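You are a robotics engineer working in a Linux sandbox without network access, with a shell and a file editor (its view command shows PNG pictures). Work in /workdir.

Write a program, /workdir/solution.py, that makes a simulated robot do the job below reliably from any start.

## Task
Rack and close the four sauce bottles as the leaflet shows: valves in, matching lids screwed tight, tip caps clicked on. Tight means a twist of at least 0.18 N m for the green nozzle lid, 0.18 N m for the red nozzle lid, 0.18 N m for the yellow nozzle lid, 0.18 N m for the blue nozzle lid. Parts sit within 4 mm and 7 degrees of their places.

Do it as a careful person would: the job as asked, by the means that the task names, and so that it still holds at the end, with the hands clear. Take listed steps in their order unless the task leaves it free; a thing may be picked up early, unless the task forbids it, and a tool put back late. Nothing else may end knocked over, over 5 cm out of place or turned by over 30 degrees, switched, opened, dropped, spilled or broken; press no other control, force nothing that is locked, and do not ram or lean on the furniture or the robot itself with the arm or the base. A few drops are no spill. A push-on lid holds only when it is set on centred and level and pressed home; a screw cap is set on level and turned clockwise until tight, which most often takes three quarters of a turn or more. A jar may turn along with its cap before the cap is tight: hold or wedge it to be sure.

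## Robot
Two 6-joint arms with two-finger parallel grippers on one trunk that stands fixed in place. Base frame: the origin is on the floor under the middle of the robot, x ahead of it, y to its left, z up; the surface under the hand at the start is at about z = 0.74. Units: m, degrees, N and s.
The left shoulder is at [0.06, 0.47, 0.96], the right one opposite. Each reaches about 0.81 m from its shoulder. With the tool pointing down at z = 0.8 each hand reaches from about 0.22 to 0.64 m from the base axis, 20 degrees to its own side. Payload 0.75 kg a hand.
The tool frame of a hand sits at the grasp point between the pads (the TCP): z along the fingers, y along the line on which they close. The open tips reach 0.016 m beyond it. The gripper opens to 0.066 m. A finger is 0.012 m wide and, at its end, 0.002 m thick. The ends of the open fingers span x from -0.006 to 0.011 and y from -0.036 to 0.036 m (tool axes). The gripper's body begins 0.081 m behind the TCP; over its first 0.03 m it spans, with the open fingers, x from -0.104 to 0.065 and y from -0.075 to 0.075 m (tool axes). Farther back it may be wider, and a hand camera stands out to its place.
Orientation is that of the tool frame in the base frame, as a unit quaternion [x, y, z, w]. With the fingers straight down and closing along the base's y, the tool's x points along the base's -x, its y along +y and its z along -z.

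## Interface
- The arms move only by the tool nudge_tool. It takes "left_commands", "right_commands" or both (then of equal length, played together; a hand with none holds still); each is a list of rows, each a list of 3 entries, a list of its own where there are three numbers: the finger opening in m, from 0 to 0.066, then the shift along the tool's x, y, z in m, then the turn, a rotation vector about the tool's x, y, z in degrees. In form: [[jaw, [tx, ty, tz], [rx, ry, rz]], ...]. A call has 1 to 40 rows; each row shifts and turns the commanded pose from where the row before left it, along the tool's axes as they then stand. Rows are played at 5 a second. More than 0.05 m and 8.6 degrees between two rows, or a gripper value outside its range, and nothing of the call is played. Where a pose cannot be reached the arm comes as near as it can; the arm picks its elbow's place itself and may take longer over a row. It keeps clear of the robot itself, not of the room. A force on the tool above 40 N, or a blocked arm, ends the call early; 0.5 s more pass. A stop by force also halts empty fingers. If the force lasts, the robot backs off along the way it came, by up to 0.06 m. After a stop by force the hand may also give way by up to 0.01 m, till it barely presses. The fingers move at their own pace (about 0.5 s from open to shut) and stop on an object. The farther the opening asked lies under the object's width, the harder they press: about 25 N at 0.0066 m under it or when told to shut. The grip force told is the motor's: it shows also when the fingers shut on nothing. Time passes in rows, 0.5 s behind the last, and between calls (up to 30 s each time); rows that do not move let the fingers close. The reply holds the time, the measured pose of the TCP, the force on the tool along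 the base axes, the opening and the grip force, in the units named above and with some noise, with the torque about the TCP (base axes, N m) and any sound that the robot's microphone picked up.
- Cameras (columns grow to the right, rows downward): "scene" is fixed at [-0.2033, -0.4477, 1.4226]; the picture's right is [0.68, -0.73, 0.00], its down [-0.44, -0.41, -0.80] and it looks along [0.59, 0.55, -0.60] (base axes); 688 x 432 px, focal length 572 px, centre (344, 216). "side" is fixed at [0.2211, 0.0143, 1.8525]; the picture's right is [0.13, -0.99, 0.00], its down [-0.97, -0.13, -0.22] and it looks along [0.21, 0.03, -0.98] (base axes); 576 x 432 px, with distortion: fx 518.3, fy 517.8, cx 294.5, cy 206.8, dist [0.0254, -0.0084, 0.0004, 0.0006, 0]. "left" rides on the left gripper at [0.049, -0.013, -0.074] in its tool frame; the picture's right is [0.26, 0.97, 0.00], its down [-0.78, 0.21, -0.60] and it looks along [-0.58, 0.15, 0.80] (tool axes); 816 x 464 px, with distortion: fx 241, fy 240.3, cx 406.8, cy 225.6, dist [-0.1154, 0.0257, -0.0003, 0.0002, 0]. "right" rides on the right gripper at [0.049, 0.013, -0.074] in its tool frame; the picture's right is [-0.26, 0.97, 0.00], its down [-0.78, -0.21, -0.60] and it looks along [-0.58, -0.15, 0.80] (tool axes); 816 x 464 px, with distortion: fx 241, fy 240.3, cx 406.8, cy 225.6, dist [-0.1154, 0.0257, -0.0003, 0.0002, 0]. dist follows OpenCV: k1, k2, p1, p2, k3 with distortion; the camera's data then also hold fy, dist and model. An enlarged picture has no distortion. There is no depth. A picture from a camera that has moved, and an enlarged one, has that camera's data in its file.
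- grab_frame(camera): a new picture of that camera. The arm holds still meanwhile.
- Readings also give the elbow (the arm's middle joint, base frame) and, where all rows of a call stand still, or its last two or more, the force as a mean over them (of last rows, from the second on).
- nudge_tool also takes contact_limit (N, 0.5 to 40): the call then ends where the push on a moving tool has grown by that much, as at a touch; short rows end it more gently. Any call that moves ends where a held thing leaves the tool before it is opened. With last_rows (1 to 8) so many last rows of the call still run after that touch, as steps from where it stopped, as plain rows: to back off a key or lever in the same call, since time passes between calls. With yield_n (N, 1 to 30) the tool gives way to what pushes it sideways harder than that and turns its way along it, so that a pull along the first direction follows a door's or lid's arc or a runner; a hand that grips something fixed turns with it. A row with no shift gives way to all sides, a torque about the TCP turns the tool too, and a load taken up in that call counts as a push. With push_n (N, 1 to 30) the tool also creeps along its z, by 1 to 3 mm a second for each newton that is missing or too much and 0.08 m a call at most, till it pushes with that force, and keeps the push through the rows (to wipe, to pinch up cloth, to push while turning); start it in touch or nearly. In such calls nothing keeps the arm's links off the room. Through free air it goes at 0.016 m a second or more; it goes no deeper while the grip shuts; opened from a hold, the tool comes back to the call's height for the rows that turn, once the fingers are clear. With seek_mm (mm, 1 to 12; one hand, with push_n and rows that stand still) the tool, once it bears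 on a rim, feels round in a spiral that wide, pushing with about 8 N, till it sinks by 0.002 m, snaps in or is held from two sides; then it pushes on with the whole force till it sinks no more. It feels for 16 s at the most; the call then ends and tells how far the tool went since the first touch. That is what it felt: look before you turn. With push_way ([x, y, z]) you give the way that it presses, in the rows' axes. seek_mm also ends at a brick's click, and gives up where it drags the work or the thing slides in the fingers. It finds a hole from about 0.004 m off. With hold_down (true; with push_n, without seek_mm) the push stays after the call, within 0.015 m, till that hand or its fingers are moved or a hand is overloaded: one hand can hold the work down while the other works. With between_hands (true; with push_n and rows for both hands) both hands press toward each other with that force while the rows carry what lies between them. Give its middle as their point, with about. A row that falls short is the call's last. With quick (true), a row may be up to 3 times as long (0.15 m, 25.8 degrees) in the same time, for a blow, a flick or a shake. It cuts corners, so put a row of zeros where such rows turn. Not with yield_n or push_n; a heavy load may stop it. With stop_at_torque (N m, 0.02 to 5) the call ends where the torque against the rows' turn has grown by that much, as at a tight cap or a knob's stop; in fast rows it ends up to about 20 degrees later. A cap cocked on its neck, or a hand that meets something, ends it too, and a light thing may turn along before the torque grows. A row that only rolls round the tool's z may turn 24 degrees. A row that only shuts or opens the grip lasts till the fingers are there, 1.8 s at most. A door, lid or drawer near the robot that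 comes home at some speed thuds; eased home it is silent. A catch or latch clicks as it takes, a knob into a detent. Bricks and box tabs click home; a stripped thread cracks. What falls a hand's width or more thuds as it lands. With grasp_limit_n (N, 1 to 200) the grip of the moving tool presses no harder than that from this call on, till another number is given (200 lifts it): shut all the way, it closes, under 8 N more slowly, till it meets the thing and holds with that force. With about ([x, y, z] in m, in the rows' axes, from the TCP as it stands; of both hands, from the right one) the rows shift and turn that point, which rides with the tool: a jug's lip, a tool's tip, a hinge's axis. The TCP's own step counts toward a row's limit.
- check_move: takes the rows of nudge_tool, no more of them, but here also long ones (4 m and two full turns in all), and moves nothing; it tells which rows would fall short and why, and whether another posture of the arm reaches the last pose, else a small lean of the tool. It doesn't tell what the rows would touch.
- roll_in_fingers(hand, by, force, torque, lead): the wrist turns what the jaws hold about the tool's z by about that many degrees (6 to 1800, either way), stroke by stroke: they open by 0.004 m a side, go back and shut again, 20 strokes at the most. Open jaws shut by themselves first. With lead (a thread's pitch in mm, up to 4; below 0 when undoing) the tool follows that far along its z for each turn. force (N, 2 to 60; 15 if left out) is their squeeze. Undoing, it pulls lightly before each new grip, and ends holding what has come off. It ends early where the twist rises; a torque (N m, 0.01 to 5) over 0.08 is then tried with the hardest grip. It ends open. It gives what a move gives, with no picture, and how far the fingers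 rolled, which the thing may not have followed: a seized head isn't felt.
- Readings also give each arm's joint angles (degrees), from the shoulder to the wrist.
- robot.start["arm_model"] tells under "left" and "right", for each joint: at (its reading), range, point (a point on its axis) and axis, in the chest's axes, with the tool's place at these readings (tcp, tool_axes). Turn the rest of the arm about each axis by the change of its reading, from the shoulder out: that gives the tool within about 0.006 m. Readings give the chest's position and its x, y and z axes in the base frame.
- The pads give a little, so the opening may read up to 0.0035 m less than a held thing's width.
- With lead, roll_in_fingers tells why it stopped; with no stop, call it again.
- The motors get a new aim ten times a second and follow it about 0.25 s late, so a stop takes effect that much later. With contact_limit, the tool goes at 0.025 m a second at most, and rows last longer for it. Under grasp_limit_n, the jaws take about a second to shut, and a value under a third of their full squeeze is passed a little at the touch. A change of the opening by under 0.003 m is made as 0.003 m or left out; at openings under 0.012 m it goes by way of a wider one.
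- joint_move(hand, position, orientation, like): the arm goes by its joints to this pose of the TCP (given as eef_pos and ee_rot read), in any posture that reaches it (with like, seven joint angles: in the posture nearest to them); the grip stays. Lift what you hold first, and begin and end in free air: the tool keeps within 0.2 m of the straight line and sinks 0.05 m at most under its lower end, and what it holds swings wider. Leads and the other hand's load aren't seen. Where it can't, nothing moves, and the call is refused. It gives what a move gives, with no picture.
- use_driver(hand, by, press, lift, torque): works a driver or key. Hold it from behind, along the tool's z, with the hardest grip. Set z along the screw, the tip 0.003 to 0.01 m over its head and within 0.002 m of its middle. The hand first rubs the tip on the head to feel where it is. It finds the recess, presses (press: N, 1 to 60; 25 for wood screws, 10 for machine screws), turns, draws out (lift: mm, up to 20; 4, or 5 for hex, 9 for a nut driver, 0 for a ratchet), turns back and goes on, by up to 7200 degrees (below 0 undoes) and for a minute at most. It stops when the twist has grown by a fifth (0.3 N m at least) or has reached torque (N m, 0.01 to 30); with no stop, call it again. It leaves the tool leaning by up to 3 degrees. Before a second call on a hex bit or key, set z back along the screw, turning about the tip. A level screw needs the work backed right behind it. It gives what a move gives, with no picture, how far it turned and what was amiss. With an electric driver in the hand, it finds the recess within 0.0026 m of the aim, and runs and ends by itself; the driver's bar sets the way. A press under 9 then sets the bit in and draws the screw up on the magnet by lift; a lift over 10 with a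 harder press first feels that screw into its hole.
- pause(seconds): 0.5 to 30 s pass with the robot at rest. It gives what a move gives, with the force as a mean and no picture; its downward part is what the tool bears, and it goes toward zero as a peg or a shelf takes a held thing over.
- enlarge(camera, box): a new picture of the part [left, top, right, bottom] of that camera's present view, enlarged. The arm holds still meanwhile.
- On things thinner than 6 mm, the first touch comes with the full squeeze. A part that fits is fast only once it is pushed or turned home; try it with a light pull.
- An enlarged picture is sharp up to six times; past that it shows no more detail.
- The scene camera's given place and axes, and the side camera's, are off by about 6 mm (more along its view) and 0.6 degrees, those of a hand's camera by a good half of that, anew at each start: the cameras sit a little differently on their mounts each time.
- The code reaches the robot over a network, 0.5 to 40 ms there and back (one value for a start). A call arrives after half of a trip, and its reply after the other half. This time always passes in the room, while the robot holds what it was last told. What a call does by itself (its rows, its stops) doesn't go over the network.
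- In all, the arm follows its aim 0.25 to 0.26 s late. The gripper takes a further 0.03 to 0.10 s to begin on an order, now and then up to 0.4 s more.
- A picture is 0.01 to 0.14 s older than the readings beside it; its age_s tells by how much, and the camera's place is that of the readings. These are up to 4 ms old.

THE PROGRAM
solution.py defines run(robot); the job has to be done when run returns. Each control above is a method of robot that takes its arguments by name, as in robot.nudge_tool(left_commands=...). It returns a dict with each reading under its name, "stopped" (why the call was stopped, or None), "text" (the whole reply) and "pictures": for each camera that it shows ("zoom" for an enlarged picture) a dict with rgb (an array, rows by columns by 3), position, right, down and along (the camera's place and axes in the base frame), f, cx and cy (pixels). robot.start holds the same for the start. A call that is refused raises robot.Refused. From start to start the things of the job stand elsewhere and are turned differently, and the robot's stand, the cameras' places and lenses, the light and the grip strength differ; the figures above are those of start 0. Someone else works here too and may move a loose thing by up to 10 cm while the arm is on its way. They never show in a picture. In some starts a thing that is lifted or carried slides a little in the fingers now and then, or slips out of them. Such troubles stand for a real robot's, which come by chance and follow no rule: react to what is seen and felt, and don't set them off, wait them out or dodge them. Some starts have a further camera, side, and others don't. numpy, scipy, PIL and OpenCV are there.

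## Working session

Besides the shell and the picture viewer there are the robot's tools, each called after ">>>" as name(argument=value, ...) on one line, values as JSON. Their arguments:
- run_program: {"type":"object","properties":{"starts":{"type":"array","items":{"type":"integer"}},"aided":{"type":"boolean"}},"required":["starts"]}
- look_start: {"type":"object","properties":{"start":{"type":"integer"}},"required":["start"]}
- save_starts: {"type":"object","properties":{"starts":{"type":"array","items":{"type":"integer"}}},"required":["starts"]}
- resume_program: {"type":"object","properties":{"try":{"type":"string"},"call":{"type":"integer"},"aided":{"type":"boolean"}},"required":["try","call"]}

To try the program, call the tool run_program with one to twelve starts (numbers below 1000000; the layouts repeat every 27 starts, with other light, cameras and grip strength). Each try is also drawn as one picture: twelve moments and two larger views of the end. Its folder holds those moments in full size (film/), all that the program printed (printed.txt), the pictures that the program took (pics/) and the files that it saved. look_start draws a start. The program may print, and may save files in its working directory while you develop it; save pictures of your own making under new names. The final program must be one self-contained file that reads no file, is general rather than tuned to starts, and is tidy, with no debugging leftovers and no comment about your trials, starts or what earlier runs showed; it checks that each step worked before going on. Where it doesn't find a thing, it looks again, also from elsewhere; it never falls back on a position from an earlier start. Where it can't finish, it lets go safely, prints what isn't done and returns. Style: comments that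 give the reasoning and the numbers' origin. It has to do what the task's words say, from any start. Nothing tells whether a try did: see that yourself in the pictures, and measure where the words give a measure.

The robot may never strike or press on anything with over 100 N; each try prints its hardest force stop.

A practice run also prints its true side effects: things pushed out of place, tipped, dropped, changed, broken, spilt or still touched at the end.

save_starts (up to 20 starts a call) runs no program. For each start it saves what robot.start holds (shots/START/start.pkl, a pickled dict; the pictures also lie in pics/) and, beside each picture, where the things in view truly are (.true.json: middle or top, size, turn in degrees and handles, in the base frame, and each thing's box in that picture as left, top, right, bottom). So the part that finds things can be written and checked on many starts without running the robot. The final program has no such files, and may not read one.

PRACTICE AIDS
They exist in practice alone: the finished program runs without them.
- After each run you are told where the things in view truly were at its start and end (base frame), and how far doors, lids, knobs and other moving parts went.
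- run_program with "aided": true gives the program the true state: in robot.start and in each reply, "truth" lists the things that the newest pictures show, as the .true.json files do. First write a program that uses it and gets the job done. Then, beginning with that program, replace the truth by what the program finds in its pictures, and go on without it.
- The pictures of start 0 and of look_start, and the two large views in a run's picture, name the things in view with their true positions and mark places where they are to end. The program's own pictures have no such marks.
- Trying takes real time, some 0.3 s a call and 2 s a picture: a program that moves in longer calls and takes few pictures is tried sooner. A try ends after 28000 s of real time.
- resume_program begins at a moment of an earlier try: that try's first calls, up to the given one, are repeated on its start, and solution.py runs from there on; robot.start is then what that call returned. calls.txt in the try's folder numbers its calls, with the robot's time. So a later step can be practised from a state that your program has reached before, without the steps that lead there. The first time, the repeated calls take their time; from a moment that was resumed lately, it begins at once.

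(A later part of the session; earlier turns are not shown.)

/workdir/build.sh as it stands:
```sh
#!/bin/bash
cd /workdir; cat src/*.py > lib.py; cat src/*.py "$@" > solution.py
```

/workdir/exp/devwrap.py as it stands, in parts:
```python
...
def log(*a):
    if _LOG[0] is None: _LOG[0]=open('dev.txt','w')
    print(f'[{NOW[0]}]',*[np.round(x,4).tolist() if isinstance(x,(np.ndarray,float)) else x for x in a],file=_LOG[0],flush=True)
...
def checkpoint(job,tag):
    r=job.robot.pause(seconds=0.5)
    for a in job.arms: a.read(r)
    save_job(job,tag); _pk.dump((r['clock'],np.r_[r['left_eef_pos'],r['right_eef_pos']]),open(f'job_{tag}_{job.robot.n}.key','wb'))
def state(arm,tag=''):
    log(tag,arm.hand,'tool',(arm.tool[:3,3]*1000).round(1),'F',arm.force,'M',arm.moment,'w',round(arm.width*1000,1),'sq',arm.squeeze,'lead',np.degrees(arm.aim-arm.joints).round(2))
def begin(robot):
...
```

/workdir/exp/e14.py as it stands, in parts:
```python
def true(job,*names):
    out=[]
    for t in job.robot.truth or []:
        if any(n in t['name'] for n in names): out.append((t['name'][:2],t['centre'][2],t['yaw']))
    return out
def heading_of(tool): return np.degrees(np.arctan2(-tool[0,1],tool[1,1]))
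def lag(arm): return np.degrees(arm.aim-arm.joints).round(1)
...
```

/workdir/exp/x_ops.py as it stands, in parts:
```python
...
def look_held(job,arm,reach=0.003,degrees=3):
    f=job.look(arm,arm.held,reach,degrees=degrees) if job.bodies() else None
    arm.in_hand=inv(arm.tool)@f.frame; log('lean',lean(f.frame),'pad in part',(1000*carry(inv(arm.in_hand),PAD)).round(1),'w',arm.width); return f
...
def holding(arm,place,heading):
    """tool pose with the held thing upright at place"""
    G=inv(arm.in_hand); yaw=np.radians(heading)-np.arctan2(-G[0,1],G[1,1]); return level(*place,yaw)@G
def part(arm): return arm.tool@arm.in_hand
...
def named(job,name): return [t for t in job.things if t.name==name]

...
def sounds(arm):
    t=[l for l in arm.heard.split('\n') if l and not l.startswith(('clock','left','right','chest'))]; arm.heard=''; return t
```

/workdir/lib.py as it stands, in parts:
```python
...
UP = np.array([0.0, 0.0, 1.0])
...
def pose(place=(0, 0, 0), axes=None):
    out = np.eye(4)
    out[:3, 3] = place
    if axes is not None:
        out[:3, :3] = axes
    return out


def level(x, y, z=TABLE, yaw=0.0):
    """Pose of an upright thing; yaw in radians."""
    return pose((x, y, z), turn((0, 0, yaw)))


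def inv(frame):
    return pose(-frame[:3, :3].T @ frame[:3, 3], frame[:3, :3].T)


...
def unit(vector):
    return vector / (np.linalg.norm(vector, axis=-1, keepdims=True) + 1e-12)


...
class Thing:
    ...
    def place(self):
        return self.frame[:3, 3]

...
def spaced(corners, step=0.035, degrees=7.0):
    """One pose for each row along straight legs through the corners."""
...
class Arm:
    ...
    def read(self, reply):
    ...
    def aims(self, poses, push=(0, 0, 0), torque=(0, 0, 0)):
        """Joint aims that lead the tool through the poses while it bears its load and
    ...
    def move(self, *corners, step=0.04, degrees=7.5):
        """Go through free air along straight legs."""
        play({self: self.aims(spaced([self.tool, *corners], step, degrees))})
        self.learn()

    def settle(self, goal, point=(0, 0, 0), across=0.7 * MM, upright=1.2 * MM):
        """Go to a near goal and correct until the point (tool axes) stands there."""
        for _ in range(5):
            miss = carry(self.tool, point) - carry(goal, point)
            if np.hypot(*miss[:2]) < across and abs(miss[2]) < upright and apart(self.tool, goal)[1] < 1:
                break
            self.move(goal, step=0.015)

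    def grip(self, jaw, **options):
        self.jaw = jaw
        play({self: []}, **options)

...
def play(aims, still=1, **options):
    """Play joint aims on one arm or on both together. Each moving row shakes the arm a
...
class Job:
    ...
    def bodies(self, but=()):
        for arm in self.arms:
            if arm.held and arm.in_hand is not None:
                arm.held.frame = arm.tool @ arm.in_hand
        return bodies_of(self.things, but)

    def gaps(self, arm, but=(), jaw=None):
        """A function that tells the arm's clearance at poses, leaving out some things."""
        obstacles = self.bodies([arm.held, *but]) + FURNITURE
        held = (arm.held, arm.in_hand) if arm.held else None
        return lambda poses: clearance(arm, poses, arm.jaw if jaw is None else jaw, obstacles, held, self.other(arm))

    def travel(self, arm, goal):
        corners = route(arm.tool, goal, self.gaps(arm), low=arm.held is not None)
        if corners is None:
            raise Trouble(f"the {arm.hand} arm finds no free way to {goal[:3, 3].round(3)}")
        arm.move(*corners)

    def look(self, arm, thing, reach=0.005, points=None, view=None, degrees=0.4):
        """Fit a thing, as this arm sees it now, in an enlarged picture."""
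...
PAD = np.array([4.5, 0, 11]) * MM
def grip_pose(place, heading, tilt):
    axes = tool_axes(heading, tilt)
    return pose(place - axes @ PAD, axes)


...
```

```bash
cd /workdir && cut -c1-260 runs/020_start1/dev.txt | sed "s/'//g" | grep -v "look\|checkp" | tail -n +11
```

```text
[329] z 13 [0.0, -0.1, 14.7] [0.8, 2.5, 0.9] [-0.01, 0.12, -0.02] 0.0498 []
[329] [(ai, 0.817, -31.0), (bl, 0.911, 100.0)]
[330] z 9 [0.4, -0.0, 8.6] [-0.3, 0.1, 3.9] [-0.11, 0.18, -0.04] 0.0498 []
[330] [(ai, 0.817, -31.0), (bl, 0.905, 100.0)]
[331] z 6 [0.7, -0.1, 7.6] [10.3, 11.0, 5.4] [-0.19, 0.28, 0.02] 0.0498 []
[331] [(ai, 0.817, -31.0), (bl, 0.904, 100.0)]
[332] z 3 [0.6, -0.2, 7.6] [2.2, 2.6, 4.3] [-0.13, 0.27, -0.01] 0.0498 []
[332] [(ai, 0.817, -31.0), (bl, 0.904, 100.0)]
[333] lean 0.3916 pad in part [-0.5, -0.2, 9.4] w 0.0498
[334] h 100 0.0 [1.3, 0.8, 6.7] [0.2, 0.8, 1.0, 0.1, -0.4, 0.4] [1.8, 1.9, 19.4] 0.03 0.0498 [] [(ai, 0.817, -31.0), (bl, 0.903, 80.0)]
[335] h 80 0.2 [1.3, 0.4, 6.5] [0.1, 1.0, 1.1, 0.1, 0.0, 0.5] [-4.1, -4.0, 15.7] 0.07 0.0498 [] [(ai, 0.817, -31.0), (bl, 0.903, 60.0)]
[336] h 60 0.3 [1.0, 0.5, 6.4] [0.1, 0.2, 0.9, 0.3, -0.1, 0.7] [11.1, 9.9, 15.9] 0.02 0.0498 [] [(ai, 0.817, -31.0), (bl, 0.903, 40.0)]
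[337] h 40 0.3 [0.9, 0.5, 5.8] [0.1, 0.1, 1.0, 0.3, -0.2, 0.6] [9.8, 9.4, 15.9] 0.06 0.0498 [] [(ai, 0.817, -31.0), (bl, 0.903, 21.0)]
[338] h 20 0.5 [0.5, 0.5, 5.7] [0.1, 0.3, 0.7, 0.3, 0.1, 0.8] [-4.7, -5.2, 8.4] 0.08 0.0497 [] [(ai, 0.817, -31.0), (bl, 0.902, 1.0)]
[339] h 0 0.2 [0.5, 0.7, 5.5] [0.2, 0.2, 0.9, 0.1, 0.0, 0.5] [0.2, -0.6, 11.8] 0.05 0.0497 [] [(ai, 0.817, -32.0), (bl, 0.902, -20.0)]
[340] lean 0.3492 pad in part [-0.2, -0.0, 8.7] w 0.0497
[348] regrip 0.0497 [0.1, 0.5, 6.8] [(ai, 0.817, -32.0), (bl, 0.902, -20.0)]
[349] h 100 0.2 [1.4, 1.0, 6.3] [0.0, -0.3, 1.4, 0.4, -0.6, 0.4] [8.4, 7.8, 13.0] 0.04 0.0497 [] [(ai, 0.817, -32.0), (bl, 0.902, -40.0)]
[350] h 80 -0.0 [1.1, -0.0, 6.5] [0.2, 0.3, 1.0, 0.3, -0.1, 0.4] [4.6, 4.6, 14.0] 0.05 0.0497 [] [(ai, 0.817, -32.0), (bl, 0.902, -60.0)]
[351] h 60 0.3 [1.3, 0.5, 6.1] [0.1, 0.4, 0.6, 0.1, 0.3, 0.6] [11.5, 9.6, 15.1] 0.05 0.0497 [] [(ai, 0.817, -32.0), (bl, 0.902, -80.0)]
[352] h 40 0.3 [1.9, 0.6, 5.8] [0.1, 0.1, 0.6, 0.4, -0.0, 0.6] [3.4, 3.3, 11.5] 0.07 0.0497 [] [(ai, 0.817, -32.0), (bl, 0.901, -100.0)]
[353] h 20 0.2 [0.4, -0.2, 5.8] [0.1, 0.3, 0.9, 0.3, -0.3, 0.6] [-4.8, -5.8, 8.4] 0.07 0.0497 [] [(ai, 0.817, -33.0), (bl, 0.901, -120.0)]
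[354] h 0 0.1 [0.6, -0.3, 5.3] [0.2, 0.1, 1.2, 0.2, -0.3, 0.4] [-1.9, -2.2, 10.4] 0.06 0.0497 [] [(ai, 0.817, -34.0), (bl, 0.901, -140.0)]
[355] lean 0.2597 pad in part [0.4, 0.2, 9.1] w 0.0497
[364] regrip 0.0492 [1.9, 0.9, 10.5] [(ai, 0.819, -34.0), (bl, 0.903, -140.0)]
[365] h 100 0.5 [1.0, 0.0, 8.1] [0.1, 0.0, 0.9, 0.4, -0.0, 0.8] [11.3, 10.9, 14.0] 0.05 0.0492 [] [(ai, 0.817, -35.0), (bl, 0.901, -159.0)]
[366] h 80 0.0 [1.3, 0.4, 8.0] [0.1, -0.2, 1.8, 0.3, -0.7, 0.3] [1.1, -0.2, 11.9] 0.08 0.0492 [] [(ai, 0.817, -35.0), (bl, 0.9, -180.0)]
[367] h 60 0.2 [1.0, -0.2, 7.9] [0.3, 0.2, 1.1, 0.6, -0.2, 0.5] [-2.4, -3.7, 9.9] 0.09 0.0492 [] [(ai, 0.817, -35.0), (bl, 0.9, 160.0)]
[368] h 40 0.0 [1.1, -0.2, 7.6] [0.1, 0.1, 1.3, 0.4, -0.4, 0.4] [-1.6, -3.3, 11.9] 0.09 0.0492 [] [(ai, 0.817, -35.0), (bl, 0.9, 140.0)]
[369] h 20 0.4 [0.4, -0.6, 7.4] [0.1, -0.6, 0.7, 0.4, -0.1, 0.7] [2.4, 1.9, 6.2] 0.04 0.0492 [] [(ai, 0.817, -34.0), (bl, 0.9, 120.0)]
[370] h 0 -0.1 [0.5, -0.6, 7.1] [0.1, 0.4, 1.1, 0.5, -0.1, 0.2] [-5.6, -6.7, 11.4] 0.02 0.0492 [] [(ai, 0.817, -34.0), (bl, 0.9, 100.0)]
[371] lean 0.3067 pad in part [1.3, 0.5, 12.7] w 0.0492
[380] regrip 0.0497 [-0.9, -1.0, 0.8] [(ai, 0.817, -34.0), (bl, 0.9, 100.0)]
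[381] h 100 0.2 [-0.4, -0.3, -0.1] [0.1, 0.2, 0.4, 0.2, -0.3, 0.4] [0.9, 1.2, 10.2] 0.04 0.0497 [] [(ai, 0.817, -34.0), (bl, 0.899, 81.0)]
[382] h 80 0.2 [-0.5, -0.3, -0.2] [0.1, 0.4, 0.2, 0.0, -0.2, 0.5] [2.2, 2.0, 13.4] 0.04 0.0497 [] [(ai, 0.817, -35.0), (bl, 0.899, 61.0)]
[383] h 60 0.2 [-0.6, -0.2, -0.5] [-0.1, 1.2, 0.6, 0.1, -0.5, 0.4] [2.7, 3.2, 20.8] 0.01 0.0497 [] [(ai, 0.817, -35.0), (bl, 0.899, 41.0)]
[384] h 40 0.5 [-1.0, -0.5, -0.7] [0.1, 0.3, 0.7, 0.0, -0.4, 0.8] [4.8, 4.7, 15.6] 0.07 0.0497 [] [(ai, 0.817, -35.0), (bl, 0.899, 21.0)]
[385] h 20 0.2 [-0.8, 0.0, -1.0] [0.1, 0.9, 1.5, -0.0, -0.8, 0.5] [-4.6, -3.8, 18.9] 0.07 0.0497 [] [(ai, 0.817, -35.0), (bl, 0.898, 1.0)]
[386] h 0 0.4 [-1.2, 0.1, -1.4] [0.1, 0.5, 0.9, -0.0, -0.0, 0.6] [10.2, 10.4, 17.8] 0.01 0.0497 [] [(ai, 0.817, -35.0), (bl, 0.898, -19.0)]
[387] lean 0.4123 pad in part [1.3, 0.5, 9.3] w 0.0497
[396] regrip 0.0497 [0.4, -1.2, 2.4] [(ai, 0.817, -35.0), (bl, 0.898, -19.0)]
[397] h 100 0.2 [0.2, -1.6, 1.9] [0.1, 1.2, 0.3, 0.4, -0.4, 0.5] [1.0, 0.1, 20.3] 0.04 0.0497 [] [(ai, 0.817, -35.0), (bl, 0.898, -39.0)]
[398] h 80 -0.0 [-0.3, -1.2, 1.7] [0.1, 0.8, 1.2, 0.3, -0.8, 0.3] [-10.1, -11.8, 15.8] 0.07 0.0497 [] [(ai, 0.817, -35.0), (bl, 0.898, -59.0)]
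[399] h 60 0.3 [-1.1, -1.1, 1.3] [0.2, 0.1, 1.1, 0.0, -0.6, 0.6] [5.7, 6.0, 17.1] 0.0 0.0497 [] [(ai, 0.817, -36.0), (bl, 0.898, -79.0)]
[400] h 40 1.1 [-1.9, 1.2, 1.4] [-0.1, 0.3, 0.8, -0.1, -0.2, 1.3] [8.7, 9.9, 15.6] 0.16 0.0497 [] [(ai, 0.817, -44.0), (bl, 0.897, -98.0)]
[401] h 20 1.2 [-1.3, 1.8, 1.1] [-0.1, -0.0, 1.4, 0.4, -0.4, 1.2] [-2.2, -3.0, 11.0] 0.19 0.0497 [] [(ai, 0.817, -64.0), (bl, 0.897, -118.0)]
[402] h 0 1.1 [-3.2, 0.7, 1.1] [-0.1, 0.6, 0.2, 0.2, -0.0, 1.2] [9.0, 9.0, 17.0] 0.18 0.0497 [] [(ai, 0.817, -83.0), (bl, 0.897, -138.0)]
[403] lean 0.4604 pad in part [0.2, 0.1, 9.0] w 0.0497
[412] regrip 0.0492 [-0.8, -0.3, -0.4] [(ai, 0.817, -84.0), (bl, 0.897, -138.0)]
[413] h 100 0.9 [-0.6, -0.6, -0.2] [-0.0, 0.4, 0.5, 0.0, 0.1, 1.1] [9.9, 9.8, 14.7] 0.1 0.0492 [] [(ai, 0.817, -102.0), (bl, 0.897, -157.0)]
[414] h 80 1.4 [-1.2, 0.1, -0.3] [-0.1, 1.1, 0.5, 0.3, -0.4, 1.6] [-7.1, -8.4, 15.2] 0.16 0.0492 [] [(ai, 0.817, -122.0), (bl, 0.897, -177.0)]
[415] h 60 0.8 [-1.1, 0.6, -0.4] [-0.0, 0.3, 0.7, 0.3, 0.1, 1.0] [-4.2, -3.5, 8.5] 0.17 0.0492 [] [(ai, 0.817, -142.0), (bl, 0.897, 163.0)]
[416] h 40 0.8 [0.1, 1.0, -0.1] [-0.2, -0.2, 1.2, 0.4, -0.6, 1.0] [-0.8, -0.9, 10.2] 0.13 0.0492 [] [(ai, 0.817, -162.0), (bl, 0.897, 142.0)]
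[417] h 20 0.7 [-1.0, -0.9, -0.6] [0.1, 0.5, 0.3, 0.1, 0.1, 1.0] [8.8, 8.6, 15.1] 0.12 0.0492 [] [(ai, 0.817, 178.0), (bl, 0.897, 122.0)]
[418] h 0 0.7 [0.2, -0.4, -0.6] [0.2, 0.0, 1.3, 0.0, -0.4, 1.1] [0.4, 0.2, 11.0] 0.14 0.0492 [] [(ai, 0.817, 158.0), (bl, 0.897, 102.0)]
[419] lean 0.519 pad in part [-0.8, -0.3, 7.1] w 0.0492
[428] regrip 0.0496 [1.1, 0.3, 2.9] [(ai, 0.817, 158.0), (bl, 0.898, 102.0)]
[429] h 100 1.0 [0.8, 0.3, 2.1] [0.1, 1.0, 1.3, 0.2, -0.5, 1.3] [-2.9, -4.4, 16.3] 0.24 0.0494 [] [(ai, 0.817, 141.0), (bl, 0.897, 85.0)]
[430] h 80 0.7 [-0.3, 0.3, 1.8] [-0.0, 0.5, 0.5, 0.3, 0.1, 0.9] [-0.3, -0.7, 12.1] 0.16 0.0494 [] [(ai, 0.817, 121.0), (bl, 0.897, 65.0)]
[431] h 60 1.1 [0.4, 1.5, 1.6] [0.0, 0.1, 0.7, 0.0, -0.2, 1.2] [-6.2, -7.8, 7.7] 0.13 0.0493 [] [(ai, 0.817, 102.0), (bl, 0.897, 46.0)]
[432] h 40 0.7 [0.6, 0.5, 1.6] [-0.0, 0.1, 1.4, 0.0, -0.5, 1.0] [-0.3, -1.9, 11.4] 0.14 0.0493 [] [(ai, 0.817, 82.0), (bl, 0.897, 26.0)]
[433] h 20 0.9 [1.5, -0.5, 1.3] [0.2, 0.2, 1.2, 0.4, -0.1, 1.3] [9.2, 8.5, 15.1] 0.14 0.0493 [] [(ai, 0.817, 63.0), (bl, 0.897, 6.0)]
[434] h 0 0.6 [1.0, 0.0, 1.2] [0.2, 0.2, 1.3, 0.1, -0.4, 1.0] [-1.6, -2.1, 12.7] 0.12 0.0493 [] [(ai, 0.817, 43.0), (bl, 0.897, -14.0)]
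[435] lean 0.4972 pad in part [0.1, 0.1, 6.9] w 0.0493
[440] regrip 0.0498 [0.3, 0.2, 0.7] [(ai, 0.817, 43.0), (bl, 0.897, -14.0)]
[441] h 100 0.9 [-0.2, 0.4, 0.9] [-0.0, 0.2, 1.1, -0.1, -0.3, 1.0] [1.6, 1.4, 13.4] 0.16 0.0498 [] [(ai, 0.817, 24.0), (bl, 0.897, -32.0)]
[442] h 80 1.0 [-0.5, 0.0, 0.4] [0.0, 0.4, 0.6, 0.2, 0.0, 1.1] [2.2, 1.4, 12.3] 0.14 0.0498 [] [(ai, 0.817, 4.0), (bl, 0.897, -52.0)]
[443] h 60 1.4 [-0.1, 1.3, 0.0] [-0.0, 0.0, 1.4, -0.1, -0.3, 1.5] [7.6, 7.6, 14.4] 0.21 0.0498 [] [(ai, 0.817, -15.0), (bl, 0.897, -71.0)]
[444] h 40 1.3 [0.6, -0.6, 0.3] [0.2, 0.6, 0.9, 0.3, 0.3, 1.7] [11.3, 11.3, 17.3] 0.24 0.0498 [] [(ai, 0.817, -35.0), (bl, 0.897, -91.0)]
[445] h 20 0.7 [1.1, 0.3, -0.1] [0.1, -0.1, 1.0, 0.4, -0.5, 1.1] [8.0, 7.7, 14.9] 0.12 0.0497 [] [(ai, 0.817, -55.0), (bl, 0.897, -111.0)]
[446] h 0 1.1 [1.0, -0.3, -0.4] [0.2, 0.3, 0.9, 0.3, -0.1, 1.5] [10.7, 9.5, 15.9] 0.21 0.0497 [] [(ai, 0.817, -74.0), (bl, 0.897, -131.0)]
[447] lean 0.4474 pad in part [0.6, 0.3, 5.4] w 0.0497
[456] regrip 0.0497 [0.8, 0.8, 2.1] [(ai, 0.817, -74.0), (bl, 0.897, -131.0)]
[459] set blue lid [467.8, -70.7, 871.5] 0.255
[459] [(ai, 0.817, -74.0), (bl, 0.897, -131.0)]
```

```bash
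cd /workdir
ls runs/020_start1/*.key; cat > exp/e15.py <<'E'
def rel(job,names):
    t=true(job,*names); return (t[0][2],(t[1][2]-t[0][2]+180)%360-180) if len(t)==2 else t
def regrip(job,arm,lid,heading,tilt):
    arm.jaw=0.062; arm.held=None; play({arm:arm.aims([arm.tool])},still=2)
    h=heading_of(arm.tool); G=lambda a: grip_pose(lid.place+UP*0.0105,a,tilt)
    arm.move(*[G(a) for a in ((h+heading)/2,heading)]); f=job.look(arm,lid,0.004,degrees=2); lid.frame=level(*f.frame[:3,3]); arm.settle(G(heading),PAD)
    arm.grip(0.0,still=2); arm.held=lid; arm.in_hand=inv(arm.tool)@lid.frame
def run(robot):
    try:
        job=begin(robot); arm=job.arms[1]; lid=arm.held; names=('aioli','blue nozzle'); job.bodies()
        out=unit((lid.place-arm.chain.shoulder)*[1,1,0]); side=np.cross(UP,out)
        for press,lat in ((14,0),(20,0),(20,6),(26,0),(26,8),(31,0)):
            regrip(job,arm,lid,100,0); at=lid.place.copy(); log('== press',press,lat)
            try:
              for h in np.arange(100,39,-10):
                play({arm:arm.aims(spaced([arm.tool,holding(arm,at,h)],0.01,7),push=-UP*press+side*lat)},still=0)
                log('h',h,round(heading_of(arm.tool)-h,1),(1000*(part(arm)[:3,3]-at)).round(1),lag(arm)[5],arm.force,arm.moment[2],sounds(arm),rel(job,names))
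              look_held(job,arm); log(rel(job,names))
            except Trouble as e: log(str(e))
        regrip(job,arm,lid,100,0); checkpoint(job,'tight')
    except Exception: print(_tb.format_exc())
E
./build.sh exp/devwrap.py exp/x_ops.py exp/e14.py exp/e15.py
```

```text
runs/020_start1/job_stroke_348.key
runs/020_start1/job_stroke_364.key
runs/020_start1/job_stroke_380.key
runs/020_start1/job_stroke_396.key
runs/020_start1/job_stroke_412.key
runs/020_start1/job_stroke_428.key
runs/020_start1/job_stroke_440.key
runs/020_start1/job_stroke_456.key
```

>>> resume_program(try="020_start1", call=456, aided=true)

```text
start 1: the program ran to its end; ended at 795 s after 107 calls; force stops 0; side effects: none; picture: runs/021_start1/film.png
truly, at the start (base frame, m): black bottle plate middle [0.338, 0.052, 0.745], turned -90.0 degrees; mint sauce bottle middle [0.488, 0.364, 0.807], turned -161.0 degrees; drip valve middle [0.371, 0.283, 0.751], turned -92.0 degrees; red wine jus bottle middle [0.236, 0.098, 0.807], turned -56.0 degrees; drip valve middle [0.379, 0.36, 0.751], turned -144.0 degrees; mustard bottle middle [0.619, 0.333, 0.807], turned -135.0 degrees; drip valve middle [0.491, -0.298, 0.751], turned -51.0 degrees; aioli bottle middle [0.236, 0.431, 0.807], turned -91.0 degrees; drip valve middle [0.254, -0.326, 0.751], turned -179.0 degrees; green nozzle lid middle [0.685, -0.261, 0.767], turned -124.0 degrees; green tip cap middle [0.224, -0.157, 0.75], turned -104.0 degrees; red nozzle lid middle [0.421, -0.198, 0.767], turned -116.0 degrees; red tip cap middle [0.268, -0.087, 0.75], turned -58.0 degrees; yellow nozzle lid middle [0.384, -0.281, 0.767], turned -67.0 degrees; yellow tip cap middle [0.275, -0.214, 0.75], turned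 -12.0 degrees; blue nozzle lid middle [0.514, -0.216, 0.767], turned 0.0 degrees
truly, at the end (base frame, m): black bottle plate middle [0.46, 0.035, 0.798], turned -91.0 degrees; mint sauce bottle middle [0.462, 0.142, 0.817], turned 170.0 degrees; drip valve middle [0.462, 0.142, 0.886], turned -51.0 degrees; red wine jus bottle middle [0.461, 0.07, 0.817], turned -36.0 degrees; drip valve middle [0.461, 0.07, 0.886], turned -114.0 degrees; mustard bottle middle [0.46, -0.002, 0.817], turned -169.0 degrees; drip valve middle [0.46, -0.002, 0.886], turned -9.0 degrees; aioli bottle middle [0.466, -0.076, 0.821], turned 62.0 degrees; drip valve middle [0.488, -0.083, 0.887], turned -168.0 degrees; green nozzle lid middle [0.685, -0.261, 0.767], turned -124.0 degrees; green tip cap middle [0.224, -0.157, 0.75], turned -104.0 degrees; red nozzle lid middle [0.421, -0.198, 0.767], turned -116.0 degrees; red tip cap middle [0.268, -0.087, 0.75], turned -58.0 degrees; yellow nozzle lid middle [0.384, -0.281, 0.767], turned -67.0 degrees; yellow tip cap middle [0.275, -0.214, 0.75], turned -12.0 degrees; blue nozzle lid middle [0.491, -0.084, 0.897], turned 4.0 degrees
```

```bash
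cd /workdir && cut -c1-260 runs/021_start1/dev.txt | sed "s/'//g"
```

```text
[456] resumed /workdir/runs/020_start1/job_stroke_456.pkl
[459] look right blue lid 0.6 543 [-1.1, 0.3, -1.0, 0.5, 0.5, 0.0]
[462] == press 14 0
[463] h 100 -0.1 [0.0, -0.3, 0.0] 0.1 [7.0, 6.4, 14.7] -0.01 [] (-74.0, -57.0)
[464] h 90 1.4 [0.2, 0.7, -0.3] 1.7 [-5.9, -6.8, 15.2] 0.22 [] (-83.0, -56.0)
[465] h 80 1.1 [0.3, 1.4, -0.1] 1.2 [-2.5, -3.0, 8.4] 0.14 [] (-93.0, -57.0)
[466] h 70 0.6 [0.9, 0.0, -0.2] 0.9 [-0.6, -1.6, 10.3] 0.12 [] (-103.0, -57.0)
[467] h 60 0.9 [0.5, 0.2, -0.3] 1.1 [-2.1, -3.0, 10.0] 0.14 [] (-113.0, -57.0)
[468] h 50 1.1 [0.7, 0.5, -0.3] 1.3 [5.4, 4.2, 21.5] 0.23 [] (-123.0, -57.0)
[469] h 40 1.1 [0.1, -0.3, -0.4] 1.4 [6.4, 3.5, 13.0] 0.15 [] (-133.0, -57.0)
[470] look right blue lid 0.56 502 [0.3, -0.5, 0.4, -0.4, 0.1, 0.0]
[470] lean 0.2889 pad in part [-0.1, 0.2, 11.5] w 0.0497
[470] (-133.0, -57.0)
[473] look right blue lid 0.55 492 [0.1, -0.2, 0.0, -0.7, -0.4, -0.0]
[479] == press 20 0
[480] h 100 -0.1 [-0.4, -0.4, -0.2] 0.0 [1.6, 0.9, 19.9] -0.01 [] (-133.0, -57.0)
[481] h 90 1.2 [-0.7, 1.3, -0.6] 1.4 [-2.8, -3.3, 23.5] 0.19 [] (-141.0, -57.0)
[482] h 80 1.5 [-1.1, 2.0, -0.7] 1.6 [2.9, 1.9, 17.5] 0.19 [] (-151.0, -57.0)
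[483] h 70 1.6 [-1.4, 1.9, -0.7] 1.7 [-4.6, -4.5, 17.8] 0.26 [] (-160.0, -58.0)
[484] h 60 1.6 [-1.4, 2.9, -1.8] 1.7 [-8.1, -7.3, 13.6] 0.22 [] (-168.0, -58.0)
[485] h 50 1.4 [-1.7, 0.8, -2.1] 1.6 [5.1, 5.0, 20.3] 0.22 [] (-178.0, -58.0)
[486] h 40 1.5 [-1.7, 1.3, -4.5] 1.6 [7.0, 7.1, 17.4] 0.21 [] (176.0, -57.0)
[487] look right blue lid 0.55 497 [1.5, 0.5, 4.8, -0.0, -0.3, -0.0]
[487] lean 0.5342 pad in part [0.1, -0.6, 9.7] w 0.0492
[487] (176.0, -57.0)
[490] look right blue lid 0.54 488 [1.3, 0.9, 4.5, 0.1, -0.6, 0.0]
[496] == press 20 6
[497] h 100 -0.3 [-4.9, 6.4, -0.5] 0.6 [9.5, -8.6, 15.9] 0.12 [] (175.0, -57.0)
[498] h 90 2.6 [-4.6, 9.8, -0.9] 3.9 [1.2, -15.5, 17.2] 0.57 [] (170.0, -58.0)
[499] h 80 2.7 [-13.9, 17.0, -4.6] 2.8 [3.6, -9.9, 16.6] 0.37 [] (162.0, -59.0)
[500] h 70 3.5 [-12.3, 16.9, -4.6] 3.8 [6.9, -5.9, 9.7] 0.45 [] (152.0, -59.0)
[501] h 60 2.9 [-10.7, 15.0, -4.6] 3.3 [3.0, -12.1, 15.3] 0.42 [] (141.0, -59.0)
[502] h 50 2.0 [-10.5, 12.7, -4.7] 2.6 [12.0, -3.2, 12.0] 0.38 [] (128.0, -58.0)
[503] h 40 1.2 [-11.5, 12.0, -4.2] 1.9 [7.5, -8.5, 12.6] 0.28 [] (116.0, -57.0)
[504] look right blue lid 0.35 255 [-0.6, -0.2, 2.2, 3.4, -2.3, 0.0]
[504] lean 3.4397 pad in part [1.4, 0.5, 7.7] w 0.0512
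[504] (116.0, -57.0)
[507] look right blue lid 0.55 492 [12.5, 1.3, 6.8, 3.5, -7.2, 0.0]
[513] == press 26 0
[514] h 100 0.1 [1.2, -0.9, -0.4] 0.2 [1.4, -0.2, 22.8] 0.02 [] (120.0, -58.0)
[515] h 90 2.0 [2.1, -0.1, -2.9] 2.4 [-4.6, -6.3, 23.8] 0.41 [] (115.0, -58.0)
[516] h 80 1.5 [0.8, 0.3, -3.4] 1.9 [3.3, 1.9, 20.3] 0.31 [] (105.0, -58.0)
[517] h 70 2.5 [0.8, 0.4, -3.7] 2.8 [-5.5, -8.2, 18.3] 0.44 [] (96.0, -58.0)
[518] h 60 1.9 [1.5, 0.4, -3.6] 2.3 [7.6, 4.7, 26.7] 0.32 [] (86.0, -58.0)
[519] h 50 2.2 [1.6, 0.6, -3.9] 2.6 [-4.8, -6.0, 15.3] 0.39 [] (77.0, -59.0)
[520] h 40 1.5 [1.0, 0.1, -3.6] 1.9 [14.7, 13.4, 17.5] 0.28 [] (66.0, -58.0)
[521] look right blue lid 0.55 497 [1.9, -1.7, 3.5, -0.0, -0.4, -0.0]
[521] lean 0.1446 pad in part [-0.6, 2.8, 9.5] w 0.049
[521] (66.0, -58.0)
[524] look right blue lid 0.55 498 [1.6, -0.3, 3.0, -0.8, -0.8, 0.0]
[530] == press 26 8
[531] h 100 0.5 [-17.0, 20.6, -4.8] 0.6 [12.1, -7.4, 16.6] 0.01 [] (66.0, -57.0)
[532] h 90 4.9 [-15.9, 23.5, -5.0] 5.3 [5.3, -13.7, 16.9] 0.66 [] (63.0, -56.0)
[533] h 80 6.0 [-16.9, 26.6, -4.2] 5.9 [6.4, -12.1, 17.1] 0.79 [] (63.0, -57.0)
[534] h 70 3.7 [-24.2, 30.8, -1.8] 3.0 [4.1, -10.6, 20.0] 0.38 [] (62.0, -56.0)
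[535] h 60 7.5 [-24.8, 34.7, -0.4] 6.5 [11.4, -3.9, 21.2] 0.94 [] (62.0, -56.0)
[536] h 50 5.6 [-31.8, 36.5, 1.3] 4.3 [2.7, -9.6, 21.8] 0.63 [] (62.0, -56.0)
[537] h 40 10.9 [-34.7, 37.9, 1.2] 9.6 [4.1, -11.0, 23.3] 1.56 [] (60.0, -55.0)
[538] look right blue lid 0.19 165 [-0.2, -1.2, 1.3, -1.6, -0.1, 0.0]
[538] lean 9.05 pad in part [0.1, 0.1, 9.2] w 0.034
[538] (60.0, -55.0)
[541] look right blue lid 0.2 179 [2.5, 2.6, -0.3, -0.2, -0.4, 0.0]
[545] == press 31 0
[546] h 100 -0.2 [-9.6, -8.6, -37.4] 0.0 [0.5, 1.0, 2.8] 0.02 [] (62.0, -59.0)
[547] h 90 0.3 [-13.9, -6.2, -42.9] 0.2 [9.0, 11.7, -1.6] 0.03 [] (63.0, -59.0)
[548] h 80 0.3 [-14.0, -6.9, -46.7] 0.3 [3.5, 6.4, -4.1] 0.0 [] (63.0, -59.0)
[549] h 70 0.0 [-14.3, -8.4, -48.5] 0.3 [1.2, 1.8, -4.8] 0.02 [] (64.0, -59.0)
[550] h 60 0.3 [-12.9, -7.3, -46.6] 0.5 [0.2, 1.6, -5.4] 0.05 [] (66.0, -59.0)
[551] h 50 0.3 [-13.5, -8.6, -48.4] 0.5 [3.3, 3.6, -4.9] 0.04 [] (65.0, -59.0)
[552] h 40 -0.0 [-12.0, -7.4, -45.7] 0.1 [16.5, 18.0, -1.8] 0.02 [] (64.0, -59.0)
[553] look right blue lid 0.21 157 [-1.4, -1.6, -2.1, 3.0, -1.4, -0.0]
[553] lean 3.1912 pad in part [1.6, 2.8, 13.7] w 0.0
[553] (64.0, -59.0)
[556] look right blue lid 0.19 174 [2.0, -2.2, -0.3, -0.8, -1.5, 0.0]
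[563] checkpoint tight
```

```bash
cd /workdir
cat > exp/e16.py <<'E'
def run(robot):
    try:
        job=begin(robot); arm=job.arms[1]; L=job.arms[0]; lid=arm.held; names=('aioli','blue nozzle'); job.bodies()
        b=named(job,'blue bottle')[0]
        regrip(job,arm,lid,100,0); at=lid.place.copy()
        G=grip_pose(b.place+UP*0.078,-10,75); L.jaw=0.062
        pre=G@pose((0,0,-0.05)); log(job.gaps(L,[b])(np.array([pre,G])))
        job.travel(L,pre); f=job.look(L,b,0.008); G=grip_pose(f.frame[:3,3]+UP*0.078,-10,75)
        L.move(G@pose((0,0,-0.02)),G,step=0.01); L.settle(G,PAD); L.grip(0.0,still=2); state(L); job.look(arm,lid,0.003)
        checkpoint(job,'held')
        h=heading_of(arm.tool); G=arm.tool
        aim=arm.aims([arm.tool])[0]
        for d in [0,1,1.5,2,2.5,3,3.5,4,5,6,7,8,0,8,9,10,12,14,16,18,20,22,24,27,30,34,38,42,46,50]:
            a=aim.copy(); a[5]+=np.radians(d)
            play({arm:[a]},still=1); r=job.robot.pause(seconds=0.5); L.read(r)
            log(d,round(h-heading_of(arm.tool),2),np.degrees(arm.aim-arm.joints)[5].round(2),arm.force,arm.moment[2],r['right_moment'][2],r['left_moment'][2],sounds(arm),rel(job,names))
    except Exception: print(_tb.format_exc())
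E
./build.sh exp/devwrap.py exp/x_ops.py exp/e14.py exp/e15.py exp/e16.py
```

```text
(no output)
```

>>> resume_program(try="020_start1", call=456, aided=true)

```text
start 1: the program ran to its end; ended at 735 s after 77 calls; force stops 0; side effects: sauces bottle3 is still touched; sauces lid3 is still touched; picture: runs/022_start1/film.png
truly, at the start (base frame, m): black bottle plate middle [0.338, 0.052, 0.745], turned -90.0 degrees; mint sauce bottle middle [0.488, 0.364, 0.807], turned -161.0 degrees; drip valve middle [0.371, 0.283, 0.751], turned -92.0 degrees; red wine jus bottle middle [0.236, 0.098, 0.807], turned -56.0 degrees; drip valve middle [0.379, 0.36, 0.751], turned -144.0 degrees; mustard bottle middle [0.619, 0.333, 0.807], turned -135.0 degrees; drip valve middle [0.491, -0.298, 0.751], turned -51.0 degrees; aioli bottle middle [0.236, 0.431, 0.807], turned -91.0 degrees; drip valve middle [0.254, -0.326, 0.751], turned -179.0 degrees; green nozzle lid middle [0.685, -0.261, 0.767], turned -124.0 degrees; green tip cap middle [0.224, -0.157, 0.75], turned -104.0 degrees; red nozzle lid middle [0.421, -0.198, 0.767], turned -116.0 degrees; red tip cap middle [0.268, -0.087, 0.75], turned -58.0 degrees; yellow nozzle lid middle [0.384, -0.281, 0.767], turned -67.0 degrees; yellow tip cap middle [0.275, -0.214, 0.75], turned -12.0 degrees; blue nozzle lid middle [0.514, -0.216, 0.767], turned 0.0 degrees
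truly, at the end (base frame, m): black bottle plate middle [0.463, 0.034, 0.797], turned -90.0 degrees; mint sauce bottle middle [0.464, 0.142, 0.817], turned 171.0 degrees; drip valve middle [0.464, 0.142, 0.886], turned -51.0 degrees; red wine jus bottle middle [0.464, 0.07, 0.817], turned -36.0 degrees; drip valve middle [0.464, 0.07, 0.886], turned -114.0 degrees; mustard bottle middle [0.464, -0.003, 0.817], turned -174.0 degrees; drip valve middle [0.464, -0.003, 0.886], turned -20.0 degrees; aioli bottle middle [0.46, -0.076, 0.819], turned -76.0 degrees; green nozzle lid middle [0.685, -0.261, 0.767], turned -124.0 degrees; green tip cap middle [0.224, -0.157, 0.75], turned -104.0 degrees; red nozzle lid middle [0.421, -0.198, 0.767], turned -116.0 degrees; red tip cap middle [0.268, -0.087, 0.75], turned -58.0 degrees; yellow nozzle lid middle [0.384, -0.281, 0.767], turned -67.0 degrees; yellow tip cap middle [0.275, -0.214, 0.75], turned -12.0 degrees; blue nozzle lid middle [0.455, -0.081, 0.899], turned -140.0 degrees; blue tip cap middle [0.269, -0.013, 0.75], turned 125.0 degrees
```

```bash
cd /workdir && cut -c1-260 runs/022_start1/dev.txt | sed "s/'//g"
```

```text
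[456] resumed /workdir/runs/020_start1/job_stroke_456.pkl
[459] look right blue lid 0.59 527 [-1.1, 0.4, -1.1, 0.5, 0.6, 0.0]
[462] [0.0135, -0.0325]
[464] look left blue bottle 0.64 252 [0.9, -1.1, -0.6, 0.5, -0.4, 0.0]
[471]  left tool [457.5, -70.0, 833.2] F [0.57, -2.18, -0.45] M [0.04, 0.18, -0.23] w 53.9 sq 32.9 lead [-0.36, -1.65, 0.59, -0.83, 0.2, 1.08]
[472] look right blue lid 0.54 486 [-0.1, -0.4, 0.2, -0.2, 0.2, -0.0]
[473] checkpoint held
[475] 0 -0.08 0.1 [12.2, 12.5, 1.4] 0.01 0.01 -0.11 [] (-74.0, -57.0)
[477] 1 0.01 0.99 [-9.2, -8.7, -7.0] 0.15 0.11 -0.27 [] (-74.0, -57.0)
[479] 1.5 0.0 1.49 [-1.3, -0.2, -3.7] 0.23 0.18 -0.25 [] (-74.0, -57.0)
[481] 2 0.17 1.83 [-1.4, -1.0, -4.0] 0.29 0.27 -0.22 [] (-74.0, -57.0)
[483] 2.5 0.32 2.13 [-1.5, -1.9, -3.5] 0.35 0.33 -0.29 [] (-74.0, -57.0)
[485] 3 0.49 2.45 [12.2, 12.6, 3.2] 0.38 0.36 -0.23 [] (-74.0, -58.0)
[487] 3.5 0.82 2.66 [11.9, 12.1, 1.6] 0.36 0.38 -0.28 [] (-74.0, -58.0)
[489] 4 1.07 2.87 [11.3, 10.2, 1.0] 0.46 0.41 -0.28 [] (-74.0, -58.0)
[491] 5 1.39 3.51 [-3.1, -3.1, -4.2] 0.5 0.48 -0.38 [] (-74.0, -59.0)
[493] 6 1.8 4.11 [-4.5, -4.6, -3.4] 0.6 0.62 -0.47 [] (-74.0, -59.0)
[495] 7 2.44 4.43 [-2.3, -5.9, -3.3] 0.66 0.67 -0.53 [] (-74.0, -59.0)
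[497] 8 3.01 4.87 [-2.1, -4.0, -4.2] 0.75 0.73 -0.59 [] (-74.0, -60.0)
[499] 0 2.6 -2.57 [-6.3, -5.1, -3.0] -0.41 -0.38 0.19 [] (-74.0, -60.0)
[501] 8 2.6 5.38 [10.9, 9.3, 1.8] 0.85 0.81 -0.53 [] (-74.0, -60.0)
[503] 9 3.58 5.37 [-2.7, -3.8, -2.7] 0.87 0.79 -0.62 [] (-74.0, -61.0)
[505] 10 4.71 5.18 [-4.9, -6.5, -4.3] 0.85 0.81 -0.64 [] (-74.0, -61.0)
[507] 12 6.99 4.89 [-6.4, -8.0, -5.0] 0.83 0.76 -0.41 [] (-74.0, -62.0)
[509] 14 8.93 4.95 [-3.9, -5.4, -6.0] 0.75 0.75 -0.46 [] (-74.0, -62.0)
[511] 16 11.45 4.42 [-5.1, -6.5, -4.7] 0.69 0.66 -0.41 [] (-74.0, -63.0)
[513] 18 14.04 3.89 [-4.9, -6.5, -4.1] 0.62 0.58 -0.4 [] (-75.0, -62.0)
[515] 20 16.31 3.59 [-1.0, -3.0, -4.1] 0.57 0.52 -0.38 [] (-75.0, -62.0)
[517] 22 19.4 2.53 [-3.0, -4.8, -3.5] 0.36 0.4 -0.3 [] (-75.0, -62.0)
[519] 24 20.62 3.3 [10.0, 9.4, -0.2] 0.5 0.52 -0.38 [] (-75.0, -62.0)
[521] 27 22.16 4.77 [9.9, 9.1, 0.1] 0.76 0.72 -0.46 [] (-75.0, -62.0)
[523] 30 24.36 5.54 [6.7, 5.4, -0.6] 0.9 0.85 -0.66 [] (-75.0, -63.0)
[525] 34 27.71 6.15 [6.7, 5.3, -1.6] 0.94 0.97 -0.69 [] (-75.0, -63.0)
[527] 38 31.98 5.92 [4.7, 2.9, -2.8] 0.88 0.85 -0.71 [] (-75.0, -64.0)
[529] 42 38.28 3.56 [4.0, 4.1, -2.8] 0.54 0.54 -0.55 [] (-75.0, -64.0)
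[531] 46 42.13 3.77 [-9.0, -9.3, -10.4] 0.61 0.6 -0.64 [] (-76.0, -64.0)
[533] 50 44.75 5.18 [-0.3, -1.3, -5.0] 0.76 0.71 -0.73 [] (-76.0, -64.0)
```

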